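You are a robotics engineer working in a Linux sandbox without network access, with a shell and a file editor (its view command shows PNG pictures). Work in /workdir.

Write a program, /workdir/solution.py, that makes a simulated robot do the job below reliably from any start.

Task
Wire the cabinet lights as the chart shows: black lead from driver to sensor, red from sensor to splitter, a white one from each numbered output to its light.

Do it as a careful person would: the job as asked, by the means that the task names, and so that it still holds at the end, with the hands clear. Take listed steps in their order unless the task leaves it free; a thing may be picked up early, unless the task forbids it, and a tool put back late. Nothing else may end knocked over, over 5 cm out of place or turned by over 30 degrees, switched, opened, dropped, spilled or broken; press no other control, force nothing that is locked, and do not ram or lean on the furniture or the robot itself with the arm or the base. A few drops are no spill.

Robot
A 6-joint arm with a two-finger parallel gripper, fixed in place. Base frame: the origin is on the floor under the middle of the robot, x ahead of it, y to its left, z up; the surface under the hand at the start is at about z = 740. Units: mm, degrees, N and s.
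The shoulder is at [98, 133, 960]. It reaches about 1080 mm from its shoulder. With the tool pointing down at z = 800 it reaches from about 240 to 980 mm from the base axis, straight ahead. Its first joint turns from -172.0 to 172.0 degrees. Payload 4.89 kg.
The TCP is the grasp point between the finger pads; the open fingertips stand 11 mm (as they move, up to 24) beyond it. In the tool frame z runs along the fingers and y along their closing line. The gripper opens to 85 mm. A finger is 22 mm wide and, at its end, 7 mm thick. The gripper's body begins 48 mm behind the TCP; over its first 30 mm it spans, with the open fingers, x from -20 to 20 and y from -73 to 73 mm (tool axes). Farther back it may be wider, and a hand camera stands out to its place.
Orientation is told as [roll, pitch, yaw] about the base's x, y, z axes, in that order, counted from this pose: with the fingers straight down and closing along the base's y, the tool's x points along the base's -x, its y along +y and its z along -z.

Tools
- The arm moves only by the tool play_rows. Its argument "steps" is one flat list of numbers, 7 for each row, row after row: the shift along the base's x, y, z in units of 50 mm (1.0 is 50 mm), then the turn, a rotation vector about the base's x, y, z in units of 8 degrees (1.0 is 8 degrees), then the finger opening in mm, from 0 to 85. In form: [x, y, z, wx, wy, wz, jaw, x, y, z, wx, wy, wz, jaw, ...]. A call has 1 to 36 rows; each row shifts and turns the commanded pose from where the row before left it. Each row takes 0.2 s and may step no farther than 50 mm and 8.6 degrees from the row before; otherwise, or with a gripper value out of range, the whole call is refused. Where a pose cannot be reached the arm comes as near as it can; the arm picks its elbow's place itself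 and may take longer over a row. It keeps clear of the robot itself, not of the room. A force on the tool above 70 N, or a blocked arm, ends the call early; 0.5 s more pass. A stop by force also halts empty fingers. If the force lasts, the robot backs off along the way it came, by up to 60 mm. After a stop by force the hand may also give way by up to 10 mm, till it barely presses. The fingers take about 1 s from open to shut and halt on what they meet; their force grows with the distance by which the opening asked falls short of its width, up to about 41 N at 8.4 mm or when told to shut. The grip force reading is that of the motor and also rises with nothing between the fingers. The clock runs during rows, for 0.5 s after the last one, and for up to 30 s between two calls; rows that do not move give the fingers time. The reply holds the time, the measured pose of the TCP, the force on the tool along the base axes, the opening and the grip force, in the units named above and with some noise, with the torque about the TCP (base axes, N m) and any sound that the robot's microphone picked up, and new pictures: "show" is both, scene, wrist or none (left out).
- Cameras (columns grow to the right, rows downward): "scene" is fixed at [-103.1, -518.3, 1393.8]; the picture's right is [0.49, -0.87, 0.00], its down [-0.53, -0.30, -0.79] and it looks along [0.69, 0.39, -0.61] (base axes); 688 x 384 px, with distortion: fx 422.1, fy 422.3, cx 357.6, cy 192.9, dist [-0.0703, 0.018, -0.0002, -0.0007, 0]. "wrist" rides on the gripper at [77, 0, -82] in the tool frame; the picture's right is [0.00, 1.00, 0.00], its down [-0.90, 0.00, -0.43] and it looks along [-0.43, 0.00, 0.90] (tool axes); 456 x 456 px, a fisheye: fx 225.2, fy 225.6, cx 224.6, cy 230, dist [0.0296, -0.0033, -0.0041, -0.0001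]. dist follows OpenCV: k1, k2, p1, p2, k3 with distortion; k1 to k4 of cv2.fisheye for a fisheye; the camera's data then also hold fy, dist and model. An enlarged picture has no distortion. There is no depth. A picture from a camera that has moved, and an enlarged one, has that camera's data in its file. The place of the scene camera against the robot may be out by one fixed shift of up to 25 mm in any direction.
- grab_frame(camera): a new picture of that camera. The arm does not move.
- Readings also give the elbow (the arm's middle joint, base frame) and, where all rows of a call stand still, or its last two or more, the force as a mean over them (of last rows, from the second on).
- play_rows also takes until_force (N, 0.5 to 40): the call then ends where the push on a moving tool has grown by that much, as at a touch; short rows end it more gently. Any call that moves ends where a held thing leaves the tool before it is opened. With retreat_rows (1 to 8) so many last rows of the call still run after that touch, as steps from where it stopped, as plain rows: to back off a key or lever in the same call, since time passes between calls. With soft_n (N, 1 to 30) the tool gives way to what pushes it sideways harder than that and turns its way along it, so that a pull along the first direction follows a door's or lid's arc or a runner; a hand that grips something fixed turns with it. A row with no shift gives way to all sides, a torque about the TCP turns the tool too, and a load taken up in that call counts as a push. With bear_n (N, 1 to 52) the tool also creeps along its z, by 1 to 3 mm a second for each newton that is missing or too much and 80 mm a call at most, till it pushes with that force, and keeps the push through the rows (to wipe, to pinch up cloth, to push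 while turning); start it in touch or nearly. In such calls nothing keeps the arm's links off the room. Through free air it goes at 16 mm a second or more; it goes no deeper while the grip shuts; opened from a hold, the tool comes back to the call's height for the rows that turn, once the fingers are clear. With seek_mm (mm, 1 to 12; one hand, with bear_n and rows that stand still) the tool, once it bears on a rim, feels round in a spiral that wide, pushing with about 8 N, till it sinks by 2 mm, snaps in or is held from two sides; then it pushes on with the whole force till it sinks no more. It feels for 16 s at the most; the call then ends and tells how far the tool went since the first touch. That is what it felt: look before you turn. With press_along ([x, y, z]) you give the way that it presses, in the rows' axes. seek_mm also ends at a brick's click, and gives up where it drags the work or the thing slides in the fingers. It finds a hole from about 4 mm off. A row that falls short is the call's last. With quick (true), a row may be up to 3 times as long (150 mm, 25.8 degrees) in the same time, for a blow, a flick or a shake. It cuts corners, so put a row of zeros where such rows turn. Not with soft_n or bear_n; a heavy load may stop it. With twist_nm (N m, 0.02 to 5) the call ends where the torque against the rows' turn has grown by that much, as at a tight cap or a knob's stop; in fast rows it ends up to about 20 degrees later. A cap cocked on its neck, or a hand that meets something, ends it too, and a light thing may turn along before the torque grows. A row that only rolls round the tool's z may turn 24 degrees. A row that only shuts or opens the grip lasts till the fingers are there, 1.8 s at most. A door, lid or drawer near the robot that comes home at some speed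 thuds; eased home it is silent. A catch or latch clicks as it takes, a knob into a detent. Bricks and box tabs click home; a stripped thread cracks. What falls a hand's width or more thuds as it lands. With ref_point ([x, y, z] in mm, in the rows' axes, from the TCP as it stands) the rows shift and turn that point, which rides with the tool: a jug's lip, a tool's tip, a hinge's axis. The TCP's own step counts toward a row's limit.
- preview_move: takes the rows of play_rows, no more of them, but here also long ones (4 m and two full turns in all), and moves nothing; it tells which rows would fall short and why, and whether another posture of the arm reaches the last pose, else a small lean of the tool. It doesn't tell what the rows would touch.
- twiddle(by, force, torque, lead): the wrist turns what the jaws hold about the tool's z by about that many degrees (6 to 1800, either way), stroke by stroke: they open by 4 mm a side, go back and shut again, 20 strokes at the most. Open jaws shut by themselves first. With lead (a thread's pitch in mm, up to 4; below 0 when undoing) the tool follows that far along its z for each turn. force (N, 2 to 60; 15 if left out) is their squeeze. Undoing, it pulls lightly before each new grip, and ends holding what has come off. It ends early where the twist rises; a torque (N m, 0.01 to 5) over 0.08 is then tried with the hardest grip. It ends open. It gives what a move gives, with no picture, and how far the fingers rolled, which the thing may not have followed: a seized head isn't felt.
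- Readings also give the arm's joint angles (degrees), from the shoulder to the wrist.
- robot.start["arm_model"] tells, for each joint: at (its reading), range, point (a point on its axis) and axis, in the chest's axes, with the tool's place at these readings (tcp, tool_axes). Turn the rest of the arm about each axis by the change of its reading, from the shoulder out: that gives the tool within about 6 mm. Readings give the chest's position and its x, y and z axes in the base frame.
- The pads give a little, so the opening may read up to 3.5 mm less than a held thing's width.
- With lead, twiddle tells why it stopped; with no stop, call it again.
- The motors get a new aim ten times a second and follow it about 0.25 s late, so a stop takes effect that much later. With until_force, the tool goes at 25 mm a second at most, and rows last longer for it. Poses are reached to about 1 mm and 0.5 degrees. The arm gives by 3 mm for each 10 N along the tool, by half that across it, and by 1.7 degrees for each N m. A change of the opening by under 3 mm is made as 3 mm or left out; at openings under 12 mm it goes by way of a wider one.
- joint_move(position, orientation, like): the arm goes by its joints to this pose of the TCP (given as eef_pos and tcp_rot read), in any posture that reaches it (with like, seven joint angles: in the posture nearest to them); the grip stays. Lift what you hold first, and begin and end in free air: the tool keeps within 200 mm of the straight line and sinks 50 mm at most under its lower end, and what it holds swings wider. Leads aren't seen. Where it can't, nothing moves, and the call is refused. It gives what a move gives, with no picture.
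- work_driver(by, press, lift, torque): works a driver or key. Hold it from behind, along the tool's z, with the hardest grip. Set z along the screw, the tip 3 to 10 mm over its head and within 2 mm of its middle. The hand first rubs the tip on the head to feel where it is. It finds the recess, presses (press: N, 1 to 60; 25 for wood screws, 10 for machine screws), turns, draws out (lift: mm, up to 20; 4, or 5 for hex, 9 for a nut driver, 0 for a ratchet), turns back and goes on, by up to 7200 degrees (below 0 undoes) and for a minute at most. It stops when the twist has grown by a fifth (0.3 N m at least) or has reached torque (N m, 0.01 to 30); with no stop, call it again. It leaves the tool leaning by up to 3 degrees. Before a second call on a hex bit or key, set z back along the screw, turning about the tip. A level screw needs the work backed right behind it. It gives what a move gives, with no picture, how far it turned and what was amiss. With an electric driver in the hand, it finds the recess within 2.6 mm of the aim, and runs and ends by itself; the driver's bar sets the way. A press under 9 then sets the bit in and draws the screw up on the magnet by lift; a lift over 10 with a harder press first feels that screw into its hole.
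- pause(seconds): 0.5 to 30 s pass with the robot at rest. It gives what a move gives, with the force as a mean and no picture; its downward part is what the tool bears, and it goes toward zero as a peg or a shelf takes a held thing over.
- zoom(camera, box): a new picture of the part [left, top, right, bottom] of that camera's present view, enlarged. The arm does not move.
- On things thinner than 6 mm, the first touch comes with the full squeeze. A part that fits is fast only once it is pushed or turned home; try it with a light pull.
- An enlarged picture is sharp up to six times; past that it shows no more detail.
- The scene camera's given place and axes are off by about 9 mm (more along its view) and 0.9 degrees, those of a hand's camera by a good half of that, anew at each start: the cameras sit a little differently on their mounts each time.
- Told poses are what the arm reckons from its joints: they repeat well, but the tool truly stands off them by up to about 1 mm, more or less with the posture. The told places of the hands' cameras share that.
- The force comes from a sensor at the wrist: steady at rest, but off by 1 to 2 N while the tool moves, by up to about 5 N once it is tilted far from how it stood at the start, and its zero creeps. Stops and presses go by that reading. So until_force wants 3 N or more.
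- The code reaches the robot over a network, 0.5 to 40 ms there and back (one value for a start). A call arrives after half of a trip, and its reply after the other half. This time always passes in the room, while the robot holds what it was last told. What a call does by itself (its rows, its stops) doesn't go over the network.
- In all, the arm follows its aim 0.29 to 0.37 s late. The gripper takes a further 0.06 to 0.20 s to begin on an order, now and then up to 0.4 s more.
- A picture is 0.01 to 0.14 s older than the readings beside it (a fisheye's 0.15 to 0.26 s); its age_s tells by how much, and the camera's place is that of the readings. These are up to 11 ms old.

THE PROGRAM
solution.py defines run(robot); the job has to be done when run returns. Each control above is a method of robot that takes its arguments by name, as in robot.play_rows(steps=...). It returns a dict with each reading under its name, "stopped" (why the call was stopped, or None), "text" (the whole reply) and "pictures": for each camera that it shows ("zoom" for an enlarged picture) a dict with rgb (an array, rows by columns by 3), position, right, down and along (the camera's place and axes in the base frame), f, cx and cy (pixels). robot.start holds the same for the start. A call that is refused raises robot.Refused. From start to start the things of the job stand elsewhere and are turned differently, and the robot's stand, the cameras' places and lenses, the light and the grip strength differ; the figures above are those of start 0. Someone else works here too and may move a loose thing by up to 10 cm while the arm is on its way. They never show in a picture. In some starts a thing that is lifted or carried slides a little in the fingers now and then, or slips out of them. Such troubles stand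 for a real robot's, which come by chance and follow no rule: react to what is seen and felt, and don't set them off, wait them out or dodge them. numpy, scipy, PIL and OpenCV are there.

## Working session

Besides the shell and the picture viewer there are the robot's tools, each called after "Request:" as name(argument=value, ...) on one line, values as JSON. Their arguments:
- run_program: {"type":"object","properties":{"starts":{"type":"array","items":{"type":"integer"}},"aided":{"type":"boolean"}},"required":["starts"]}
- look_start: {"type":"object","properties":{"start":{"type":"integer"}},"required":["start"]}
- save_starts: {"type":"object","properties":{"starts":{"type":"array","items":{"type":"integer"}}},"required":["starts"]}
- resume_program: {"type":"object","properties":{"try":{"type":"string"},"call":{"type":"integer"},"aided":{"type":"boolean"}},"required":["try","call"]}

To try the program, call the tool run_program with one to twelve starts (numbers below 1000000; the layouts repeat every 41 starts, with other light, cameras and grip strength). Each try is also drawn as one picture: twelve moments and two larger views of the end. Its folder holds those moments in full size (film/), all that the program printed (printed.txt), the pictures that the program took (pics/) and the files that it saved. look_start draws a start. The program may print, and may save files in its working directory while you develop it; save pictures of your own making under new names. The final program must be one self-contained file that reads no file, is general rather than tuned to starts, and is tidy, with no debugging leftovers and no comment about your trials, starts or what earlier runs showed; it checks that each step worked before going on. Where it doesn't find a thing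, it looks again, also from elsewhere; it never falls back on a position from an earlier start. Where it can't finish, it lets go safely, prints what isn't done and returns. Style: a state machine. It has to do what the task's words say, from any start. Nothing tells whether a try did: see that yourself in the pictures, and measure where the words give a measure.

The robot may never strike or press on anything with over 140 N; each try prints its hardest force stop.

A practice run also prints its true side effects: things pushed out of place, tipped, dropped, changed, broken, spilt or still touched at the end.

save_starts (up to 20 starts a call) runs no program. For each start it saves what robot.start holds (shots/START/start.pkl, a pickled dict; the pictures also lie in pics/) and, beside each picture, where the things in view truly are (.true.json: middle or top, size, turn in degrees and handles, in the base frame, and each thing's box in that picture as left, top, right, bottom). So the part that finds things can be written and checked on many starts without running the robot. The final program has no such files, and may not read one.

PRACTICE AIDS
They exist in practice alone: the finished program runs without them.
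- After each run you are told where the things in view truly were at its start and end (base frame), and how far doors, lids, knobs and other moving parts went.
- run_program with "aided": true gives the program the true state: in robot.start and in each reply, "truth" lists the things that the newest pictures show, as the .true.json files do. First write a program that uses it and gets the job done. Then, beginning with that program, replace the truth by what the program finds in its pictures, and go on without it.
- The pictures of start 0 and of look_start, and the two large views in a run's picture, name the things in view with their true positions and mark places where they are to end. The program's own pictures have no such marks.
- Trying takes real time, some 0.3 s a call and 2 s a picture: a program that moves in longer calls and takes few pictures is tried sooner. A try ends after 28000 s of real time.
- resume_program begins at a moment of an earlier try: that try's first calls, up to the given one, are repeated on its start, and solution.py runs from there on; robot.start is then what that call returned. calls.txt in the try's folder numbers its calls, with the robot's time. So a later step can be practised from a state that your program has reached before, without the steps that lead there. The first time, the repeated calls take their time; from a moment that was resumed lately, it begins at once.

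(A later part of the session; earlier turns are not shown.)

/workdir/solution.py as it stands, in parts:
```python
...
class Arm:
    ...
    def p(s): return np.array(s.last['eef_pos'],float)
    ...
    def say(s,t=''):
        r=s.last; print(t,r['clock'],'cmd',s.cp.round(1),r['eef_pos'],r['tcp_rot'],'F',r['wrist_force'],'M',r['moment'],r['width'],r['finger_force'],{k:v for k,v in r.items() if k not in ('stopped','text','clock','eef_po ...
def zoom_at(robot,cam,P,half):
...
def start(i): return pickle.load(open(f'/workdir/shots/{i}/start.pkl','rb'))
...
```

Request:
run_program(starts=[0])

```text
start 0: the program ran to its end; ended at 87 s after 62 calls; force stops 0; side effects: none; picture: runs/008_start0/film.png
truly, at the start (base frame, mm): black lead middle [792.0, -25.0, 743.0]; black plug middle [887.0, 59.0, 747.0], turned -124.0 degrees; black plug middle [697.0, -109.0, 747.0], turned -125.0 degrees; red lead middle [508.0, -304.0, 744.0]; red plug middle [623.0, -231.0, 747.0], turned -123.0 degrees; red plug middle [396.0, -382.0, 747.0], turned 122.0 degrees; white lead middle [622.0, -176.0, 742.0]; white plug middle [776.0, 41.0, 747.0], turned -107.0 degrees; white plug middle [467.0, -394.0, 747.0], turned -110.0 degrees; white lead middle [563.0, -87.0, 742.0]; white plug middle [762.0, 91.0, 747.0], turned -119.0 degrees; white plug middle [363.0, -264.0, 747.0], turned -126.0 degrees; white lead middle [570.0, -34.0, 743.0]; white plug middle [766.0, 142.0, 747.0], turned -137.0 degrees; white plug middle [358.0, -182.0, 747.0], turned -135.0 degrees; white lead middle [459.0, -128.0, 742.0]
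truly, at the end (base frame, mm): black lead middle [834.0, 75.0, 754.0]; black plug middle [927.0, 93.0, 747.0], turned -101.0 degrees; red lead middle [508.0, -304.0, 744.0]; red plug middle [623.0, -231.0, 747.0], turned -123.0 degrees; red plug middle [396.0, -382.0, 747.0], turned 122.0 degrees; white lead middle [621.0, -176.0, 742.0]; white plug middle [776.0, 41.0, 747.0], turned -106.0 degrees; white plug middle [467.0, -394.0, 747.0], turned -110.0 degrees; white lead middle [563.0, -87.0, 742.0]; white plug middle [762.0, 91.0, 747.0], turned -119.0 degrees; white plug middle [363.0, -264.0, 747.0], turned -126.0 degrees; white lead middle [570.0, -34.0, 743.0]; white plug middle [766.0, 142.0, 747.0], turned -137.0 degrees; white plug middle [358.0, -182.0, 747.0], turned -135.0 degrees; white lead middle [459.0, -128.0, 742.0]; white plug middle [623.0, 82.0, 747.0], turned -71.0 degrees
 [ -3.6 -19.9   0. ] [  0.8 -16.1   3.4]
4 0 [  4.1 -27.4   0.2] [  0.9 -17.3   0.9] [-6.9 -5.8 -0.2]
0 2 [  0.2 -27.4   2.8] [  0.5 -16.7   1.1] [ 1.4 -4.8 -0.1]
0 3 [ -0.5 -27.7   3.5] [  0.5 -16.6   1.4] [ 1.2 -4.  -1.4]
0 -3 [ -0.5 -27.5  -2.9] [ -0.3 -20.2  -3. ] [  0.7 -13.4   1.7]
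0 4 [  0.1 -27.2   4.1] [  0.5 -16.7   1.7] [ 0.9 -3.6 -2.8]
-17 [  0.4 -17.8   1.4] [ 1.1 -3.6  2.3]
 44.7 cmd [850.1  -8.  796. ] [849.3, -7.7, 797.4] [-0.1, 0.1, -45.0] F [-3.3, 1.8, 2.3] M [-0.14, 0.1, -0.06] 13.9 40.7 {}
-13 [  0.1 -15.5   1.4] [ 4.2 -9.3  4.5]
 46.1 cmd [852.9 -10.8 796. ] [851.1, -9.1, 797.4] [-0.2, 0.4, -45.1] F [-9.5, 3.6, 4.5] M [-0.07, 0.09, -0.11] 13.9 40.8 {}
-11 [  0.5 -14.6   1.4] [  4.7 -11.1   5.1]
 47.3 cmd [854.4 -12.2 796. ] [851.5, -10.0, 797.4] [-0.3, 0.5, -45.1] F [-11.2, 4.5, 5.1] M [-0.04, 0.16, -0.12] 13.9 41.3 {}
-9 [  0.3 -13.    1.6] [  3.4 -10.2   4.6]
 48.5 cmd [855.8 -13.6 796. ] [852.7, -11.0, 797.6] [-0.2, 0.5, -45.1] F [-9.6, 4.8, 4.6] M [-0.06, 0.28, -0.1] 13.9 41.5 {}
-7 [  0.5 -10.8   1.6] [  3.5 -10.8   4.6]
 49.7 cmd [857.2 -15.  796. ] [854.1, -12.7, 797.6] [-0.2, 0.5, -45.0] F [-10.1, 5.1, 4.6] M [-0.11, 0.2, -0.09] 13.9 40.8 {'heard': 'snap'}
-5 [  0.5 -10.4   1.6] [  5.  -15.9   5.9]
 50.9 cmd [858.6 -16.4 796. ] [854.4, -13.0, 797.6] [-0.3, 0.6, -45.1] F [-14.8, 7.7, 5.9] M [-0.06, 0.24, -0.12] 13.9 41.1 {}
-3 [  0.5 -10.4   1.6] [  4.8 -21.1   6.3]
 52.1 cmd [860.  -17.9 796. ] [854.4, -13.0, 797.6] [-0.3, 0.7, -45.0] F [-18.3, 11.5, 6.3] M [-0.03, 0.22, -0.14] 13.9 40.5 {}
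-1 [  0.5 -10.3   1.6] [  6.1 -26.7   7.8]
 53.3 cmd [861.4 -19.3 796. ] [854.5, -13.0, 797.6] [-0.4, 1.0, -45.0] F [-23.2, 14.5, 7.8] M [-0.05, 0.38, -0.13] 13.9 41.0 {}
1 [  0.3 -10.1   1.4] [  6.  -31.6   7.6]
 54.5 cmd [862.8 -20.7 796. ] [854.8, -13.1, 797.4] [-0.4, 1.3, -45.0] F [-26.6, 18.1, 7.6] M [0.05, 0.39, -0.15] 13.9 40.6 {}
3 [ 0.2 -9.8  1.4] [  8.5 -35.8   8.2]
 55.7 cmd [864.3 -22.1 796. ] [855.0, -13.2, 797.4] [-0.5, 1.7, -45.0] F [-31.3, 19.3, 8.2] M [0.09, 0.51, -0.16] 13.9 40.5 {}
-8 [  0.5 -10.3   1.1] [ 2.8 -6.9  3.1]
-12 [  0.4 -10.8   1.1] [0.7 4.1 1.4]
-14 [  0.3 -10.9   1. ] [0.9 6.8 1.3]
-16 [  0.5 -11.9   1. ] [-0.8 10.8 -1.4]
-12 [  0.5 -11.8   1.2] [0.4 1.1 0.2]
roll 0 [0.2, 0.1, -135.0] 0.0034918520657203043 [  0.4 -41.   -7.3] [-0.4 -1.1  1.8]
roll 15 [14.8, 0.0, -135.0] 0.25544330819922534 [  0.  -26.1  -5.3] [ 0.1 -2.1  1.6]
roll 30 [29.7, 0.2, -134.9] 0.4954506258702499 [  0.4 -27.6  -6.1] [-0.6 -3.3  1.6]
```

```bash
cd /workdir; d=$(ls -d runs/* | tail -1); echo $d; cat $d/printed.txt | cut -c1-200 | head -24; cd dev; python3 -c "
from geo import *
L=pickle.load(open('../$d/log.pkl','rb'))
B=np.vstack([np.hstack([L[i]['s']['rgb'][:380,:684,::-1] for i in j]) for j in ((1,2),(3,4))])
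A=np.hstack([L[i]['z']['rgb'][:,:,::-1] for i in (0,1,2)])
cv2.imwrite('t.png',np.vstack([A,B]))
"
```

```text
runs/008_start0
down 6.6 cmd [ 697. -109.  766.] [697.1, -110.0, 766.7] [0.1, -0.1, -139.2] F [0.8, 0.4, -0.2] M [-0.06, 0.13, 0.0] 26.4 0.2 {}
2 0 [  1.9 -27.    0.5] [  0.9 -16.4   0.8] [-2.2 -6.3  0.9]
3 0 [  3.2 -27.1   0.5] [  0.7 -16.6   0.9] [-4.2 -5.8  0.1]
-3 0 [ -2.9 -27.    0.8] [ -3.6 -19.9   0. ] [  0.8 -16.1   3.4]
4 0 [  4.1 -27.4   0.2] [  0.9 -17.3   0.9] [-6.9 -5.8 -0.2]
0 2 [  0.2 -27.4   2.8] [  0.5 -16.7   1.1] [ 1.4 -4.8 -0.1]
0 3 [ -0.5 -27.7   3.5] [  0.5 -16.6   1.4] [ 1.2 -4.  -1.4]
0 -3 [ -0.5 -27.5  -2.9] [ -0.3 -20.2  -3. ] [  0.7 -13.4   1.7]
0 4 [  0.1 -27.2   4.1] [  0.5 -16.7   1.7] [ 0.9 -3.6 -2.8]
-17 [  0.4 -17.8   1.4] [ 1.1 -3.6  2.3]
 44.7 cmd [850.1  -8.  796. ] [849.3, -7.7, 797.4] [-0.1, 0.1, -45.0] F [-3.3, 1.8, 2.3] M [-0.14, 0.1, -0.06] 13.9 40.7 {}
-13 [  0.1 -15.5   1.4] [ 4.2 -9.3  4.5]
 46.1 cmd [852.9 -10.8 796. ] [851.1, -9.1, 797.4] [-0.2, 0.4, -45.1] F [-9.5, 3.6, 4.5] M [-0.07, 0.09, -0.11] 13.9 40.8 {}
-11 [  0.5 -14.6   1.4] [  4.7 -11.1   5.1]
 47.3 cmd [854.4 -12.2 796. ] [851.5, -10.0, 797.4] [-0.3, 0.5, -45.1] F [-11.2, 4.5, 5.1] M [-0.04, 0.16, -0.12] 13.9 41.3 {}
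-9 [  0.3 -13.    1.6] [  3.4 -10.2   4.6]
 48.5 cmd [855.8 -13.6 796. ] [852.7, -11.0, 797.6] [-0.2, 0.5, -45.1] F [-9.6, 4.8, 4.6] M [-0.06, 0.28, -0.1] 13.9 41.5 {}
-7 [  0.5 -10.8   1.6] [  3.5 -10.8   4.6]
 49.7 cmd [857.2 -15.  796. ] [854.1, -12.7, 797.6] [-0.2, 0.5, -45.0] F [-10.1, 5.1, 4.6] M [-0.11, 0.2, -0.09] 13.9 40.8 {'heard': 'snap'}
-5 [  0.5 -10.4   1.6] [  5.  -15.9   5.9]
 50.9 cmd [858.6 -16.4 796. ] [854.4, -13.0, 797.6] [-0.3, 0.6, -45.1] F [-14.8, 7.7, 5.9] M [-0.06, 0.24, -0.12] 13.9 41.1 {}
-3 [  0.5 -10.4   1.6] [  4.8 -21.1   6.3]
 52.1 cmd [860.  -17.9 796. ] [854.4, -13.0, 797.6] [-0.3, 0.7, -45.0] F [-18.3, 11.5, 6.3] M [-0.03, 0.22, -0.14] 13.9 40.5 {}
-1 [  0.5 -10.3   1.6] [  6.1 -26.7   7.8]
```

View /workdir/dev/t.png

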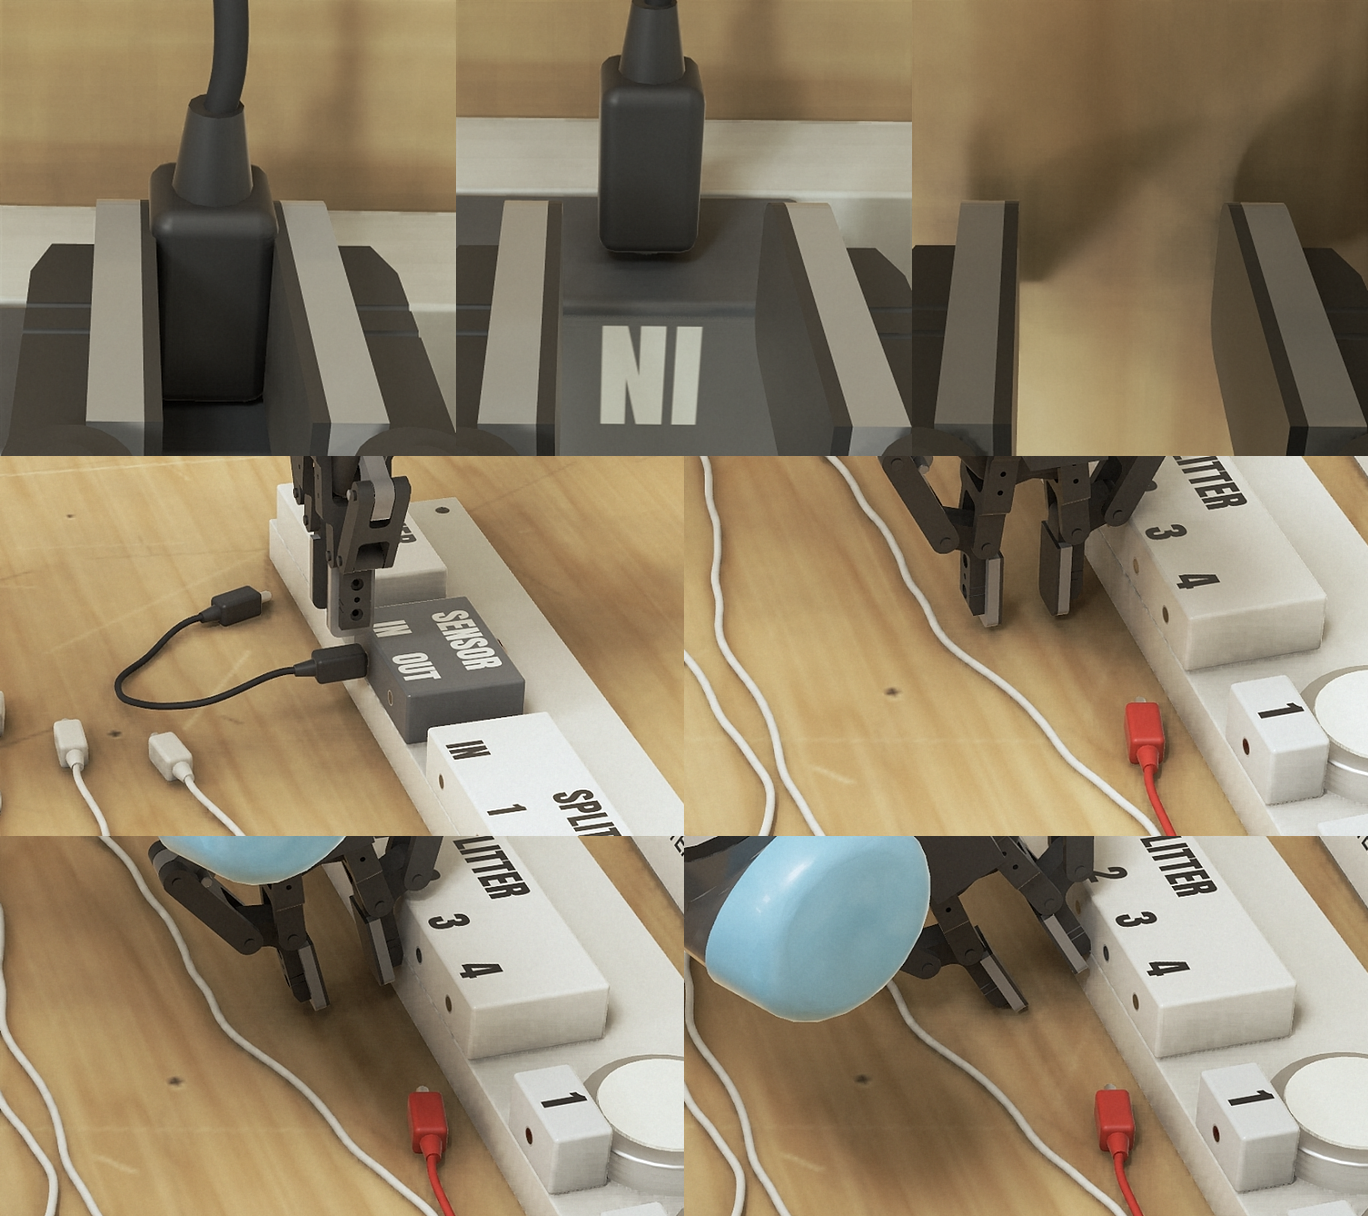

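```bash
mkdir -p /workdir/src; cd /workdir/src; cat > a_head.py <<'EOF'
"""Wire the cabinet lights: twelve barrel plugs go into the sockets of a rail.

Positions are kept in the rail frame: the origin is on the table under the driver's socket,
x runs along the rail towards the lights, y points into the sockets and z is up (mm, degrees).
"""
import itertools
from dataclasses import dataclass, field, replace

import cv2
import numpy as np
from scipy.optimize import least_squares, linear_sum_assignment
from scipy.spatial import cKDTree
from scipy.spatial.transform import Rotation

# The rail and its sockets.
TABLE_Z = 740.0
SOCKET_Z = 37.5
SOCKET_X = {
    "driver out": 0.0, "sensor in": 80.0, "sensor out": 120.0, "splitter in": 200.0,
    "output 1": 253.0, "output 2": 289.0, "output 3": 325.0, "output 4": 361.0,
    "light 1": 450.0, "light 2": 535.0, "light 3": 620.0, "light 4": 705.0,
}
RAIL_ENDS = (-110.0, 745.0)
RAIL_HEIGHT = 60.0
FACING = 90.0

UP = np.array([0.0, 0.0, 1.0])
TOOL_DOWN = np.diag([-1.0, 1.0, -1.0])


# ---------------------------------------------------------------- geometry

def unit(degrees):
    """Level unit vector with this heading."""
    return np.array([np.cos(np.radians(degrees)), np.sin(np.radians(degrees)), 0.0])


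def wrap(degrees):
    return (degrees + 180.0) % 360.0 - 180.0


def attitude(angles):
    """Rotation by heading, then roll about that heading, then pitch (nose down is positive)."""
    return Rotation.from_euler("ZXY", angles, degrees=True).as_matrix()


def tool_axes(angles):
    return attitude(angles) @ TOOL_DOWN


@dataclass
class Frame:
    """A level frame on the table, given by its origin and heading in the base frame."""
    x: float = 0.0
    y: float = 0.0
    heading: float = 0.0
    z: float = TABLE_Z

    @property
    def axes(self):
        return attitude([self.heading, 0.0, 0.0])

    def to_base(self, points):
        return np.asarray(points, float) @ self.axes.T + [self.x, self.y, self.z]

    def from_base(self, points):
        return (np.asarray(points, float) - [self.x, self.y, self.z]) @ self.axes


@dataclass
class View:
    """A picture with its camera; the rows of `axes` are right, down and along."""
    rgb: np.ndarray
    position: np.ndarray
    axes: np.ndarray
    focal: np.ndarray
    centre: np.ndarray
    model: str
    dist: np.ndarray

    @classmethod
    def of(cls, picture):
        u, _, vt = np.linalg.svd(np.array([picture[k] for k in ("right", "down", "along")], float))
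        return cls(np.asarray(picture["rgb"]), np.array(picture["position"], float), u @ vt,
                   np.array([picture["f"], picture.get("fy", picture["f"])], float),
                   np.array([picture["cx"], picture["cy"]], float) - 0.5,
                   picture.get("model", "pinhole"), np.array(picture.get("dist", []), float))

    def seated(self, mount):
        """The view with its mounting error (shift and turn in camera axes) taken out."""
        turn = Rotation.from_rotvec(mount[3:], degrees=True).as_matrix()
        return replace(self, position=self.position + mount[:3] @ self.axes, axes=turn.T @ self.axes)

    def within(self, frame):
        return replace(self, position=frame.from_base(self.position), axes=self.axes @ frame.axes)

    def project(self, points):
        q = (np.asarray(points, float) - self.position) @ self.axes.T
        k = self.dist
        if self.model == "fisheye":
            r = np.maximum(np.hypot(q[..., 0], q[..., 1]), 1e-9)
            t = np.arctan2(r, q[..., 2])
            scale = t * np.polyval([k[3], k[2], k[1], k[0], 1.0], t * t) / r
        else:
            scale = 1.0 / np.maximum(q[..., 2], 1e-3)
            if len(k):
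                r2 = np.minimum((q[..., 0] ** 2 + q[..., 1] ** 2) * scale ** 2, 2.0)
                scale = scale * np.polyval([k[4], k[1], k[0], 1.0], r2)
        return q[..., :2] * scale[..., None] * self.focal + self.centre

    def margin(self, pixels):
        """How far these pixels lie inside the picture."""
        height, width = self.rgb.shape[:2]
        x, y = pixels[..., 0], pixels[..., 1]
        inside = np.minimum(np.minimum(x, width - 1 - x), np.minimum(y, height - 1 - y))
        if self.model == "fisheye":
            inside = np.minimum(inside, 0.53 * width - np.hypot(x - self.centre[0], y - self.centre[1]))
        return inside

    def sample(self, points, image=None):
        """The picture (or an image made from it) on a grid of points, and each one's margin."""
        pixels = np.clip(self.project(points), -1e4, 1e4).astype(np.float32)
        image = self.rgb if image is None else image
        values = cv2.remap(image, pixels, None, cv2.INTER_LINEAR, borderMode=cv2.BORDER_REPLICATE)
        return values, self.margin(pixels)


def level_grid(xs, ys, z):
    x, y = np.meshgrid(xs, ys)
    return np.stack([x, y, np.full_like(x, z)], axis=-1)


def blur(image, sigma):
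    return cv2.GaussianBlur(image, (0, 0), sigma)


EOF
cat > b_rail.py <<'EOF'
# ---------------------------------------------------------------- finding the rail

def rail_candidates(view):
    """Rough rail frames with their scores, best first: a grey bar with one dark box, on wood."""
    cell, middle = 8.0, 320.0
    ticks = np.arange(-1500.0, 1500.0, cell)
    grid = level_grid(ticks, ticks, TABLE_Z + 50.0)
    rgb, margin = view.sample(grid, blur(view.rgb, 0.8))
    seen = (margin > 0).astype(np.float32)
    log = np.log(rgb.astype(np.float32) + 6.0)

    def contrast(image, scale):
        around = blur(image * seen, 12) / (blur(seen, 12) + 1e-3)
        return np.clip((image - around) / scale, -1, 1) * seen

    grey, bright = contrast(log[..., 2] - log[..., 0], 0.2), contrast(log.mean(axis=-1), 0.5)
    offsets = level_grid(np.arange(-60, 61) * cell, np.arange(-60, 61) * cell, 0.0)
    found = []
    for heading in np.arange(-180.0, 180.0, 2.5):
        x, y = offsets @ unit(heading) + middle, offsets @ unit(heading + 90)

        def mean_over(*boxes):
            mask = sum((x > x0) & (x < x1) & (y > y0) & (y < y1) for x0, x1, y0, y1 in boxes)
            return (mask / mask.sum()).astype(np.float32)

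        bar = (mean_over((-90, 730, 0, 80)) - 0.5 * mean_over((-90, 730, -110, -50))
               - 0.2 * mean_over((-90, 730, 120, 150))
               - 0.3 * mean_over((-155, -125, 0, 90), (765, 795, 0, 90)))
        boxes = 0.5 * (mean_over((-85, 20, 0, 55), (185, 380, 0, 55)) - mean_over((62, 138, 0, 55)))
        score = (cv2.filter2D(grey, -1, bar, borderType=cv2.BORDER_CONSTANT)
                 + cv2.filter2D(bright, -1, boxes, borderType=cv2.BORDER_CONSTANT))
        score[(grid @ unit(heading + 90) < 250) | (np.hypot(grid[..., 0], grid[..., 1]) > 1150)] = -9
        best = np.unravel_index(score.argmax(), score.shape)
        origin = grid[best] - middle * unit(heading)
        found.append((float(score[best]), Frame(origin[0], origin[1], heading)))
    distinct = []
    for score, frame in sorted(found, key=lambda pair: -pair[0]):
        if all(np.hypot(frame.x - f.x, frame.y - f.y) > 150 or abs(wrap(frame.heading - f.heading)) > 18
               for _, f in distinct):
            distinct.append((score, frame))
    return distinct[:3]


def find_sockets(view, slack):
    """Pixels of the holes in the white devices, by name; the view may be out by `slack` mm."""
    cell, half = 0.25, 22
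    xs, zs = np.arange(-50.0, 755.0, cell), np.arange(-45.0, 45.0, cell) + SOCKET_Z
    x, z = np.meshgrid(xs, zs)
    face, margin = view.sample(np.stack([x, np.zeros_like(x), z], axis=-1),
                               blur(view.rgb.astype(np.float32).mean(axis=-1), 0.7))
    radius = np.hypot(*np.mgrid[-half:half + 1, -half:half + 1]) * cell
    hole = np.clip(radius - 2.6, 0, 1).astype(np.float32)
    match = np.pad(cv2.matchTemplate(face, hole, cv2.TM_CCOEFF_NORMED), half)
    match[(margin < 15) | (blur(face, 4) > 0.7 * blur(face, 16))] = 0
    row = int(np.argmin(abs(zs - SOCKET_Z)))
    columns = {name: int(np.argmin(abs(xs - at))) for name, at in SOCKET_X.items() if "sensor" not in name}
    reach, near = int(slack / cell), int(3.0 / cell)
    peaks = cv2.dilate(np.clip(match - 0.6, 0, 1), np.ones((2 * near + 1, 2 * near + 1), np.uint8))
    votes = sum(peaks[row - reach:row + reach + 1, c - reach:c + reach + 1] for c in columns.values())
    votes = blur(votes, 4) - 0.1 * np.hypot(*np.mgrid[-reach:reach + 1, -reach:reach + 1]) / reach
    down, across = np.array(np.unravel_index(votes.argmax(), votes.shape)) - reach
    pixels = {}
    for name, column in columns.items():
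        top, left = row + down - 2 * near, column + across - 2 * near
        window = match[top:top + 4 * near + 1, left:left + 4 * near + 1]
        if window.size and window.max() > 0.8:
            weight = np.clip(window - 0.9 * window.max(), 0, None)
            i, j = (np.indices(window.shape) * weight).sum(axis=(1, 2)) / weight.sum()
            pixels[name] = view.project([xs[0] + (left + j) * cell, 0.0, zs[0] + (top + i) * cell])
    return pixels


def fit_rail(sightings, frame):
    """The rail frame, the hand camera's mounting error and the misses (mm) of the sightings."""
    def misses(p):
        rail, rows = Frame(*p[:3]), []
        for view, pixels in sightings:
            camera = view.seated(p[3:]).within(rail)
            for name, pixel in pixels.items():
                socket = np.array([SOCKET_X[name], 0.0, SOCKET_Z])
                depth = (socket - camera.position) @ camera.axes[2]
                rows.append((camera.project(socket) - pixel) * depth / camera.focal)
        return np.reshape(rows, (-1, 2))

    first = np.array([frame.x, frame.y, frame.heading, 0, 0, 0, 0, 0, 0])
    spread = np.array([40, 40, 3, 6, 6, 6, 0.6, 0.6, 0.6])
    fit = least_squares(lambda p: np.r_[misses(p).ravel() / 0.3, (p - first) / spread], first, loss="soft_l1")
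    return Frame(*fit.x[:3]), fit.x[3:], np.linalg.norm(misses(fit.x), axis=1)


EOF
cat > e_hand.py <<'EOF'
# ---------------------------------------------------------------- the arm and its camera

class Hand:
    """Moves the tool and takes pictures, all in the rail frame."""

    def __init__(self, robot):
        self.robot = robot
        self.reading = robot.start
        self.rail = Frame()
        self.mount = np.zeros(6)
        self.jaw = 85.0
        self.heard = ""
        self.lens = View.of(robot.start["pictures"]["wrist"])
        position, axes = np.array(self.reading["eef_pos"], float), self._told_attitude() @ TOOL_DOWN
        self.lens = replace(self.lens, position=(self.lens.position - position) @ axes, axes=self.lens.axes @ axes)
        self._aim_at_reading()

    def _told_attitude(self):
        return Rotation.from_euler("xyz", self.reading["tcp_rot"], degrees=True).as_matrix()

    def _aim_at_reading(self):
        self._aim = np.array(self.reading["eef_pos"], float)
        self._aim_angles = Rotation.from_matrix(self._told_attitude()).as_euler("ZXY", degrees=True)
        joints = self.reading["joint angles"]
        wound = joints[0] - joints[-1]
        self._aim_angles[0] = wound + wrap(self._aim_angles[0] - wound)

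    @property
    def position(self):
        return self.rail.from_base(self.reading["eef_pos"])

    @property
    def axes(self):
        return self.rail.axes.T @ self._told_attitude() @ TOOL_DOWN

    @property
    def aim(self):
        return self.rail.from_base(self._aim)

    @property
    def angles(self):
        return self._aim_angles - [self.rail.heading, 0.0, 0.0]

    @property
    def force(self):
        return np.array(self.reading.get("mean force", self.reading["wrist_force"])) @ self.rail.axes

    @property
    def width(self):
        return self.reading["width"]

    def posture(self, position, angles):
        """The span from shoulder to wrist and the last joint's angle that this pose needs."""
        axes = self.rail.axes @ tool_axes(angles)
        wrist = self.rail.to_base(position) - 242.0 * axes[:, 2] - [60.0, 0.0, 960.0]
        swing = np.degrees(np.arctan2(wrist[1], wrist[0]) - np.arcsin(134.0 / max(np.hypot(*wrist[:2]), 135.0)))
        side = unit(swing + 90)
        link = np.cross(axes[:, 2], side)
        span = wrist - 134.0 * side - 100.0 * link / np.linalg.norm(link)
        return np.linalg.norm(span), wrap(swing - self.rail.heading - angles[0])

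    def reaches(self, position, angles):
        span, twist = self.posture(position, angles)
        return 200.0 < span < 803.0 and abs(twist) < 163.0

    def move(self, position=None, angles=None, jaw=None, step=40.0, turn=7.5, rest=0, **limits):
        """Go straight to a pose, `step` mm a row; tell whether the move ran to its end."""
        self.jaw = self.jaw if jaw is None else float(jaw)
        goal = self._aim if position is None else self.rail.to_base(position)
        goal_angles = self._aim_angles
        if angles is not None:
            twist = self.posture(self.rail.from_base(goal), angles)[1]
            wound = np.degrees(np.arctan2(goal[1], goal[0] - 60.0)) - 10.0 - twist
            goal_angles = np.array([wound + wrap(angles[0] + self.rail.heading - wound), *angles[1:]])
        shift, change = goal - self._aim, goal_angles - self._aim_angles
        count = int(max(1, np.ceil(np.linalg.norm(shift) / step), np.ceil(np.linalg.norm(change) / turn)))
        stages = Rotation.from_euler("ZXY", np.linspace(self._aim_angles, goal_angles, count + 1), degrees=True)
        turns = (stages[1:] * stages[:-1].inv()).as_rotvec(degrees=True)
        rows = [[*shift / count / 50.0, *w / 8.0, self.jaw] for w in turns] + [[0.0] * 6 + [self.jaw]] * rest
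        self.heard = ""
        for first in range(0, len(rows), 36):
            self.reading = self.robot.play_rows(steps=np.ravel(rows[first:first + 36]).tolist(), **limits)
            self.heard += str(self.reading.get("heard", ""))
            if self.reading["stopped"]:
                self._aim_at_reading()
                return False
        self._aim, self._aim_angles = goal, goal_angles
        return True

    def camera(self):
        """The hand camera as it stands now, in the rail frame."""
        lens = self.lens.seated(self.mount)
        return replace(lens, position=self.position + self.axes @ lens.position, axes=lens.axes @ self.axes.T)

    def corrected(self, view):
        return view.seated(self.mount).within(self.rail)

    def wide(self):
        return View.of(self.robot.grab_frame(camera="wrist")["pictures"]["wrist"])

    def zoom(self, points):
        """An enlarged picture, as told, that takes in these points."""
        height, width = self.lens.rgb.shape[:2]
        pixels = self.camera().project(np.reshape(points, (-1, 3)))
        low, high = pixels.min(axis=0), pixels.max(axis=0)
        middle = np.clip((low + high) / 2, 25, [width - 25, height - 25])
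        half = np.maximum((high - low) / 2, 20)
        box = np.clip([*(middle - half), *(middle + half)], 0, [width, height] * 2)
        return View.of(self.robot.zoom(camera="wrist", box=box.tolist())["pictures"]["zoom"])

    def look_from(self, eye, heading=FACING):
        """Bring the camera to this point, with the fingers down."""
        angles = (heading, 0.0, 0.0)
        return self.move(eye - tool_axes(angles) @ self.lens.seated(self.mount).position, angles, rest=2)


EOF
cat > z_collect.py <<'EOF'
import pickle,time
SURVEY_EYE=np.array([340.,-120.,400.])
def run(robot):
    hand=Hand(robot); t0=time.time()
    score,hand.rail=rail_candidates(View.of(robot.start['pictures']['scene']))[0]; print(score,hand.rail)
    hand.move(hand.aim*[1,1,0]+[0,0,max(hand.aim[2],340)])
    hand.look_from(SURVEY_EYE)
    c=rail_candidates(hand.wide()); print(c); hand.rail=c[0][1]
    sight=[]
    stations=[((290,-170,220),90,[(190,370),(430,630),(-10,210)]),((520,-150,190),145,[(240,460)]),((620,-160,170),90,[(520,720)]),((130,-150,190),35,[(190,370)]),((110,-160,170),90,[(-10,210)]),((300,-90,330),90,[(190,460)])]
    for eye,h,spans in stations:
        eye=np.array(eye,float)
        hand.look_from(eye,h); print(hand.reading['stopped'],hand.position-hand.aim,hand.posture(hand.aim,hand.angles),hand.reading['joint angles'])
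        for x0,x1 in spans:
            sl=30 if not sight else 15
            v=hand.zoom([[x,0,z] for x in (x0-sl,x1+sl) for z in (20,55)])
            px=find_sockets(hand.corrected(v),sl); sight.append((v,px))
            hand.rail,hand.mount,m=fit_rail(sight,hand.rail); print(list(px),hand.rail,hand.mount.round(2),m.round(2).max(),m.mean().round(2))
    hand.look_from(SURVEY_EYE)
    tiles=[]
    for x in np.arange(-200,900,220):
        for y in (-340,-160):
            tiles.append(hand.corrected(hand.zoom(level_grid([x,x+220.],[y,y+180.],4))))
    d=lambda v:dict(v.__dict__)
    pickle.dump(dict(rail=d(hand.rail),mount=hand.mount,sight=[(d(v),p) for v,p in sight],tiles=[d(t) for t in tiles],wide=d(hand.corrected(hand.wide()))),open('log.pkl','wb'))
    print(time.time()-t0)
EOF
cat a_head.py b_rail.py e_hand.py z_collect.py > ../solution.py
```

```text
(no output)
```

Request:
run_program(starts=[0,14])

```text
start 0: the program ran to its end; ended at 25 s after 29 calls; force stops 0; side effects: none; picture: runs/009_start0/film.png
truly, at the start (base frame, mm): black lead middle [792.0, -25.0, 743.0]; black plug middle [887.0, 59.0, 747.0], turned -124.0 degrees; black plug middle [697.0, -109.0, 747.0], turned -125.0 degrees; red lead middle [508.0, -304.0, 744.0]; red plug middle [623.0, -231.0, 747.0], turned -123.0 degrees; red plug middle [396.0, -382.0, 747.0], turned 122.0 degrees; white lead middle [622.0, -176.0, 742.0]; white plug middle [776.0, 41.0, 747.0], turned -107.0 degrees; white plug middle [467.0, -394.0, 747.0], turned -110.0 degrees; white lead middle [563.0, -87.0, 742.0]; white plug middle [762.0, 91.0, 747.0], turned -119.0 degrees; white plug middle [363.0, -264.0, 747.0], turned -126.0 degrees; white lead middle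 [570.0, -34.0, 743.0]; white plug middle [766.0, 142.0, 747.0], turned -137.0 degrees; white plug middle [358.0, -182.0, 747.0], turned -135.0 degrees; white lead middle [459.0, -128.0, 742.0]
truly, at the end (base frame, mm): black lead middle [792.0, -25.0, 743.0]; black plug middle [887.0, 59.0, 747.0], turned -124.0 degrees; black plug middle [697.0, -109.0, 747.0], turned -125.0 degrees; red lead middle [508.0, -304.0, 744.0]; red plug middle [623.0, -231.0, 747.0], turned -123.0 degrees; red plug middle [396.0, -382.0, 747.0], turned 122.0 degrees; white lead middle [622.0, -176.0, 742.0]; white plug middle [776.0, 41.0, 747.0], turned -107.0 degrees; white plug middle [467.0, -394.0, 747.0], turned -110.0 degrees; white lead middle [563.0, -87.0, 742.0]; white plug middle [762.0, 91.0, 747.0], turned -119.0 degrees; white plug middle [363.0, -264.0, 747.0], turned -126.0 degrees; white lead middle [570.0, -34.0, 743.0]; white plug middle [766.0, 142.0, 747.0], turned -137.0 degrees; white plug middle [358.0, -182.0, 747.0], turned -135.0 degrees; white lead middle [459.0, -128.0, 742.0]
.float64(21.182666947488684)) [-23.8, 22.0, 0.0, 104.7, 126.9, 90.1, 21.2]
['output 1', 'output 2', 'output 3', 'output 4'] Frame(x=np.float64(929.9150976372678), y=np.float64(38.51828180567994), heading=np.float64(-135.66774266457202), z=740.0) [-0.41 -0.33  0.33  0.02 -0.1  -0.07] 0.04 0.04
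['light 1', 'light 2', 'light 3'] Frame(x=np.float64(928.3594850491987), y=np.float64(38.68623582507734), heading=np.float64(-135.38237156388374), z=740.0) [ 0.02 -0.12  0.32  0.01 -0.46 -0.17] 0.04 0.03
['driver out'] Frame(x=np.float64(928.101669416243), y=np.float64(38.842118876620795), heading=np.float64(-135.3531959568811), z=740.0) [-0.   -0.18  0.41  0.02 -0.48 -0.19] 0.06 0.02
None [ 0.0950531  -0.21840834  0.88897108] (np.float64(415.6773531769192), np.float64(-48.62786390183365)) [-39.0, 16.1, 0.0, 118.9, 134.8, 90.0, -48.7]
['output 1', 'output 2', 'output 3', 'output 4'] Frame(x=np.float64(922.1317560159591), y=np.float64(33.32100464660513), heading=np.float64(-135.5724599829323), z=740.0) [-7.44 -1.83 -0.16 -0.05 -0.58  0.01] 0.16 0.04
None [-0.49505789  0.16557525 -0.02069039] (np.float64(396.69320232655963), np.float64(-12.550270536194091)) [-58.0, 17.0, 0.0, 121.9, 138.7, 90.0, -12.5]
['light 2', 'light 3'] Frame(x=np.float64(919.1124114631856), y=np.float64(35.77871405550922), heading=np.float64(-134.99780087314838), z=740.0) [-9.57 -2.53 -0.5  -0.05 -0.33 -0.5 ] 0.16 0.05
None [-1.35807338 -1.11856541 -0.41242591] (np.float64(558.827937748136), np.float64(85.5952801233376)) [-14.3, 32.2, 0.0, 93.7, 125.7, 90.0, 85.7]
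['output 1', 'output 2', 'output 3', 'output 4'] Frame(x=np.float64(919.4802466548751), y=np.float64(36.21295532703941), heading=np.float64(-135.0262126717692), z=740.0) [-8.91 -3.45 -0.35 -0.24 -0.34 -0.47] 0.29 0.1
None [-0.67603844 -0.3366595  -0.24714259] (np.float64(629.4248625329268), np.float64(36.1125123832162)) [-8.9, 42.1, 0.0, 79.4, 121.6, 89.8, 36.1]
[] Frame(x=np.float64(919.4803245892789), y=np.float64(36.21291585283183), heading=np.float64(-135.02622794386548), z=740.0) [-8.91 -3.45 -0.35 -0.24 -0.34 -0.47] 0.29 0.1
None [-0.49647214 -0.10471325  0.45280529] (np.float64(616.0611149836315), np.float64(19.295470510850095)) [-25.7, 24.8, 0.0, 82.2, 107.0, 90.0, 19.3]
['splitter in', 'output 1', 'output 2', 'output 3', 'output 4', 'light 1'] Frame(x=np.float64(919.485457131049), y=np.float64(36.17254177995408), heading=np.float64(-135.02809277426823), z=740.0) [-8.95 -3.22 -0.5  -0.18 -0.34 -0.47] 0.33 0.11
32.961138010025024

start 14: the program ran to its end; ended at 27 s after 29 calls; force stops 0; side effects: none; picture: runs/009_start14/film.png
truly, at the start (base frame, mm): black lead middle [539.0, -586.0, 743.0]; black plug middle [666.0, -589.0, 747.0], turned -171.0 degrees; black plug middle [412.0, -582.0, 747.0], turned -168.0 degrees; red lead middle [170.0, -561.0, 743.0]; red plug middle [307.0, -569.0, 747.0], turned -170.0 degrees; red plug middle [34.0, -553.0, 747.0], turned -162.0 degrees; white lead middle [516.0, -607.0, 743.0]; white plug middle [783.0, -613.0, 747.0], turned -78.0 degrees; white plug middle [249.0, -598.0, 747.0], turned -157.0 degrees; white lead middle [313.0, -604.0, 743.0]; white plug middle [577.0, -570.0, 747.0], turned -168.0 degrees; white plug middle [46.0, -617.0, 747.0], turned -172.0 degrees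; white lead middle [297.0, -439.0, 742.0]; white plug middle [563.0, -435.0, 747.0], turned -160.0 degrees; white plug middle [30.0, -443.0, 747.0], turned -166.0 degrees; white lead middle [215.0, -479.0, 742.0]
truly, at the end (base frame, mm): black lead middle [539.0, -586.0, 743.0]; black plug middle [666.0, -589.0, 747.0], turned -171.0 degrees; black plug middle [412.0, -582.0, 747.0], turned -168.0 degrees; red lead middle [170.0, -561.0, 743.0]; red plug middle [307.0, -569.0, 747.0], turned -170.0 degrees; red plug middle [34.0, -553.0, 747.0], turned -162.0 degrees; white lead middle [516.0, -607.0, 743.0]; white plug middle [783.0, -613.0, 747.0], turned -78.0 degrees; white plug middle [249.0, -598.0, 747.0], turned -157.0 degrees; white lead middle [313.0, -604.0, 743.0]; white plug middle [577.0, -570.0, 747.0], turned -168.0 degrees; white plug middle [46.0, -617.0, 747.0], turned -172.0 degrees; white lead middle [297.0, -439.0, 742.0]; white plug middle [563.0, -435.0, 747.0], turned -160.0 degrees; white plug middle [30.0, -443.0, 747.0], turned -166.0 degrees; white lead middle [215.0, -479.0, 742.0]
t64(518.5764938801177), np.float64(14.93978013508422)) [-72.7, 24.2, 0.0, 101.2, 125.4, 89.8, 14.8]
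['output 1', 'output 2', 'output 3', 'output 4'] Frame(x=np.float64(671.9788210888022), y=np.float64(-620.8554902758483), heading=np.float64(-179.69390111512104), z=740.0) [-0.28 -3.11  9.62  0.19  0.03 -0.07] 0.07 0.05
['light 2', 'light 3'] Frame(x=np.float64(673.0582922416942), y=np.float64(-623.1630777065413), heading=np.float64(-180.044505370635), z=740.0) [-0.05 -2.73  9.98  0.17  0.29  0.11] 0.02 0.02
['driver out'] Frame(x=np.float64(673.0995518330828), y=np.float64(-623.4906181904945), heading=np.float64(-180.07885762209332), z=740.0) [-0.03 -2.66  9.92  0.16  0.3   0.13] 0.04 0.03
None [0.10304273 0.36367421 0.53499736] (np.float64(444.53335032322525), np.float64(-52.62538578496688)) [-87.7, 18.2, 0.0, 114.0, 132.1, 90.1, -52.6]
['output 1', 'output 2', 'output 3', 'output 4'] Frame(x=np.float64(674.6926583322738), y=np.float64(-623.9602061196865), heading=np.float64(-180.02437129966867), z=740.0) [ 1.38 -2.57 10.51  0.    0.32  0.08] 0.06 0.03
None [0.29322577 0.33991794 1.04481761] (np.float64(438.55363637467843), np.float64(-15.113482387271603)) [-105.1, 20.1, 0.0, 115.0, 135.0, 90.1, -14.9]
['light 3'] Frame(x=np.float64(674.7076804504057), y=np.float64(-624.0913457484999), heading=np.float64(-180.04114055431262), z=740.0) [ 1.42 -2.52 10.53  0.    0.31  0.09] 0.07 0.03
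None [0.55971743 0.05037739 0.65244203] (np.float64(570.4076316020785), np.float64(82.77570366777718)) [-62.2, 32.4, 0.0, 91.4, 123.6, 90.2, 82.8]
['output 1', 'output 2', 'output 3', 'output 4'] Frame(x=np.float64(674.9846591634854), y=np.float64(-624.265213920317), heading=np.float64(-180.0716824338654), z=740.0) [ 1.75 -2.78 10.65 -0.07  0.3   0.12] 0.1 0.06
None [0.4807148  0.47868613 0.92921722] (np.float64(636.6686418729895), np.float64(32.616779907802965)) [-57.4, 42.1, 0.0, 77.5, 119.4, 90.2, 32.7]
[] Frame(x=np.float64(674.9846806574766), y=np.float64(-624.2653477125278), heading=np.float64(-180.0717061579654), z=740.0) [ 1.75 -2.78 10.65 -0.07  0.3   0.12] 0.1 0.06
None [1.19278436 0.81729637 0.82917631] (np.float64(636.5413069958096), np.float64(15.987256788027082)) [-74.2, 26.9, 0.0, 77.6, 104.5, 90.1, 16.0]
['splitter in', 'output 1', 'output 2', 'output 3', 'output 4', 'light 1'] Frame(x=np.float64(674.9783316043963), y=np.float64(-624.134906548323), heading=np.float64(-180.04890644127383), z=740.0) [ 1.65 -2.7  10.62 -0.06  0.31  0.1 ] 0.18 0.08
35.22177839279175
```

```bash
cd /workdir; ls runs
```

```text
004_start14
005_start0
006_start0
007_start0
008_start0
009_start0
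009_start14
```

```bash
cd /workdir/dev; cat > lib.py <<'EOF'
import sys,pickle,glob,json,time
for f in sorted(glob.glob('/workdir/src/[a-g]_*.py')): exec(compile(open(f).read(),f,'exec'))
def load(d):
    L=pickle.load(open(d+'/log.pkl','rb')); L['rail']=Frame(**L['rail']); L['sight']=[(View(**v),p) for v,p in L['sight']]
    L['tiles']=[View(**t) for t in L['tiles']]; L['wide']=View(**L['wide']); return L
def tile(ims,n):
    h=max(i.shape[0] for i in ims); w=max(i.shape[1] for i in ims)
    G=np.zeros((h*((len(ims)+n-1)//n),w*n,3),np.uint8)
    for k,i in enumerate(ims): G[k//n*h:k//n*h+i.shape[0],k%n*w:k%n*w+i.shape[1]]=i if i.ndim==3 else i[...,None]
    return G
def save(name,im): cv2.imwrite('/workdir/dev/'+name,im[...,::-1] if im.ndim==3 else im)
EOF
python3 -c "
exec(open('lib.py').read())
L=load('../runs/009_start14'); ims=[]
for v,p in L['sight']:
    im=v.rgb.copy()
    for q in p.values(): cv2.circle(im,tuple(int(x) for x in q),14,(0,255,0))
    ims.append(cv2.resize(im,(342,342),interpolation=cv2.INTER_AREA))
A=tile(ims,4)
g=level_grid(np.arange(-200,894,0.8),np.arange(40,-360,-0.8),4); best=np.zeros(g.shape[:2]); out=np.zeros(g.shape,np.uint8)
for t in L['tiles']:
    im,m=t.sample(g); k=m>best; out[k]=im[k]; best[k]=m[k]; print(t.focal.round())
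save('t.png',np.vstack([A,out]))
"
```

```text
[276. 276.]
[517. 517.]
[244. 244.]
[626. 626.]
[534. 534.]
[703. 703.]
[254. 254.]
[599. 599.]
[274. 274.]
[537. 537.]
```

View /workdir/dev/t.png

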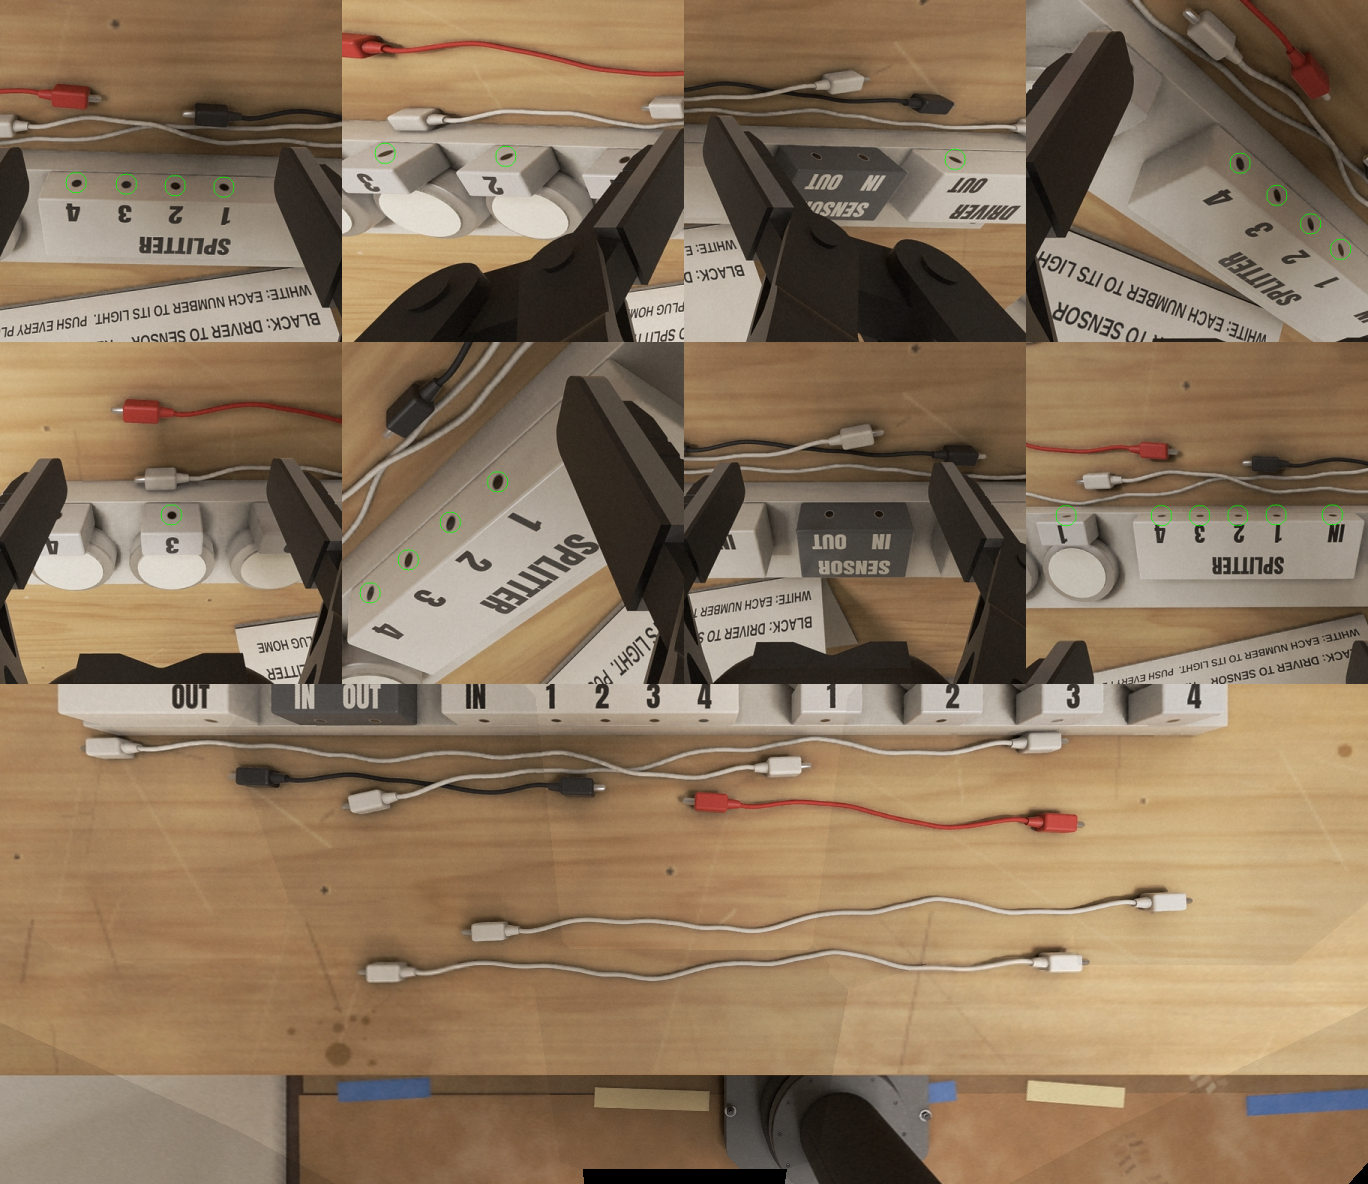

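```bash
cd /workdir/src; python3 - <<'EOF'
s=open('e_hand.py').read()
a=s.index("    def zoom(self, points):")
s=s[:a]+'''    def zoom(self, points):
        """An enlarged picture, as told, that takes in these points."""
        camera, lens = self.camera(), self.lens
        q = (np.reshape(points, (-1, 3)) - camera.position) @ camera.axes.T
        flat = q[:, :2] / np.maximum(q[:, 2:], 0.3 * np.linalg.norm(q, axis=1, keepdims=True))
        window = np.r_[flat.min(axis=0), flat.max(axis=0)]

        def spanned(box):
            corners = (np.array(list(itertools.product(box[0::2], box[1::2]))) - lens.centre) / lens.focal
            bent = np.linalg.norm(corners, axis=1, keepdims=True) + 1e-9
            corners = corners / bent * np.tan(np.minimum(bent / (1 + lens.dist[0] * bent ** 2), 1.4))
            return np.r_[corners.min(axis=0), corners.max(axis=0)]

        size = np.array(lens.rgb.shape[1::-1], float)
        pixels = camera.project(np.reshape(points, (-1, 3)))
        box = least_squares(lambda b: spanned(b) - window, np.r_[pixels.min(axis=0), pixels.max(axis=0)]).x
        middle = np.clip((box[:2] + box[2:]) / 2, 14, size - 14)
        half = np.maximum(abs(box[2:] - box[:2]) / 2, 12)
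        box = np.clip(np.r_[middle - half, middle + half], 0, np.r_[size, size])
        return View.of(self.robot.zoom(camera="wrist", box=box.tolist())["pictures"]["zoom"])

    def look_from(self, eye, heading=FACING, pitch=0.0):
        """Bring the camera to this point."""
        angles = (heading, 0.0, pitch)
        return self.move(eye - tool_axes(angles) @ self.lens.seated(self.mount).position, angles, rest=2)


'''
open('e_hand.py','w').write(s)
s=open('z_collect.py').read()
s=s.replace("stations=[((290,-170,220),90,[(190,370),(430,630),(-10,210)]),((520,-150,190),145,[(240,460)]),((620,-160,170),90,[(520,720)]),((130,-150,190),35,[(190,370)]),((110,-160,170),90,[(-10,210)]),((300,-90,330),90,[(190,460)])]",
"stations=[((290,-130,260),90,[(190,370),(440,630),(-10,210)]),((380,-100,210),150,[(240,460)]),((580,-85,180),90,[(440,540),(610,710)]),((230,-100,210),30,[(190,370)]),((130,-85,180),90,[(-10,10),(190,300)])]")
s=s.replace("; print(hand.reading['stopped'],hand.position-hand.aim,hand.posture(hand.aim,hand.angles),hand.reading['joint angles'])","")
s=s.replace("; print(list(px),hand.rail,hand.mount.round(2),m.round(2).max(),m.mean().round(2))","; print(len(px),end=' ')")
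s=s.replace("    hand.look_from(SURVEY_EYE)\n    tiles=[]","    print(hand.mount.round(2),m.round(2).max(),m.mean().round(2))\n    hand.jaw=14;hand.look_from(SURVEY_EYE,pitch=13)\n    fing=hand.zoom(hand.position+np.array([[x,y,z] for x in (-25,25) for y in (-15,15) for z in (10,25)])@hand.axes.T); fp=(hand.position,hand.axes,hand.width)\n    hand.move(jaw=85,rest=5)\n    tiles=[]")
s=s.replace("for y in (-340,-160):","for y in (-340,-160):").replace("wide=d(","fing=d(hand.corrected(fing)),fp=fp,wide=d(")
s=s.replace("print(score,hand.rail)","print(score)").replace("print(c);","print([round(x[0],2) for x in c]);")
open('z_collect.py','w').write(s)
EOF
cat a_head.py b_rail.py e_hand.py z_collect.py > ../solution.py
```

```text
(no output)
```

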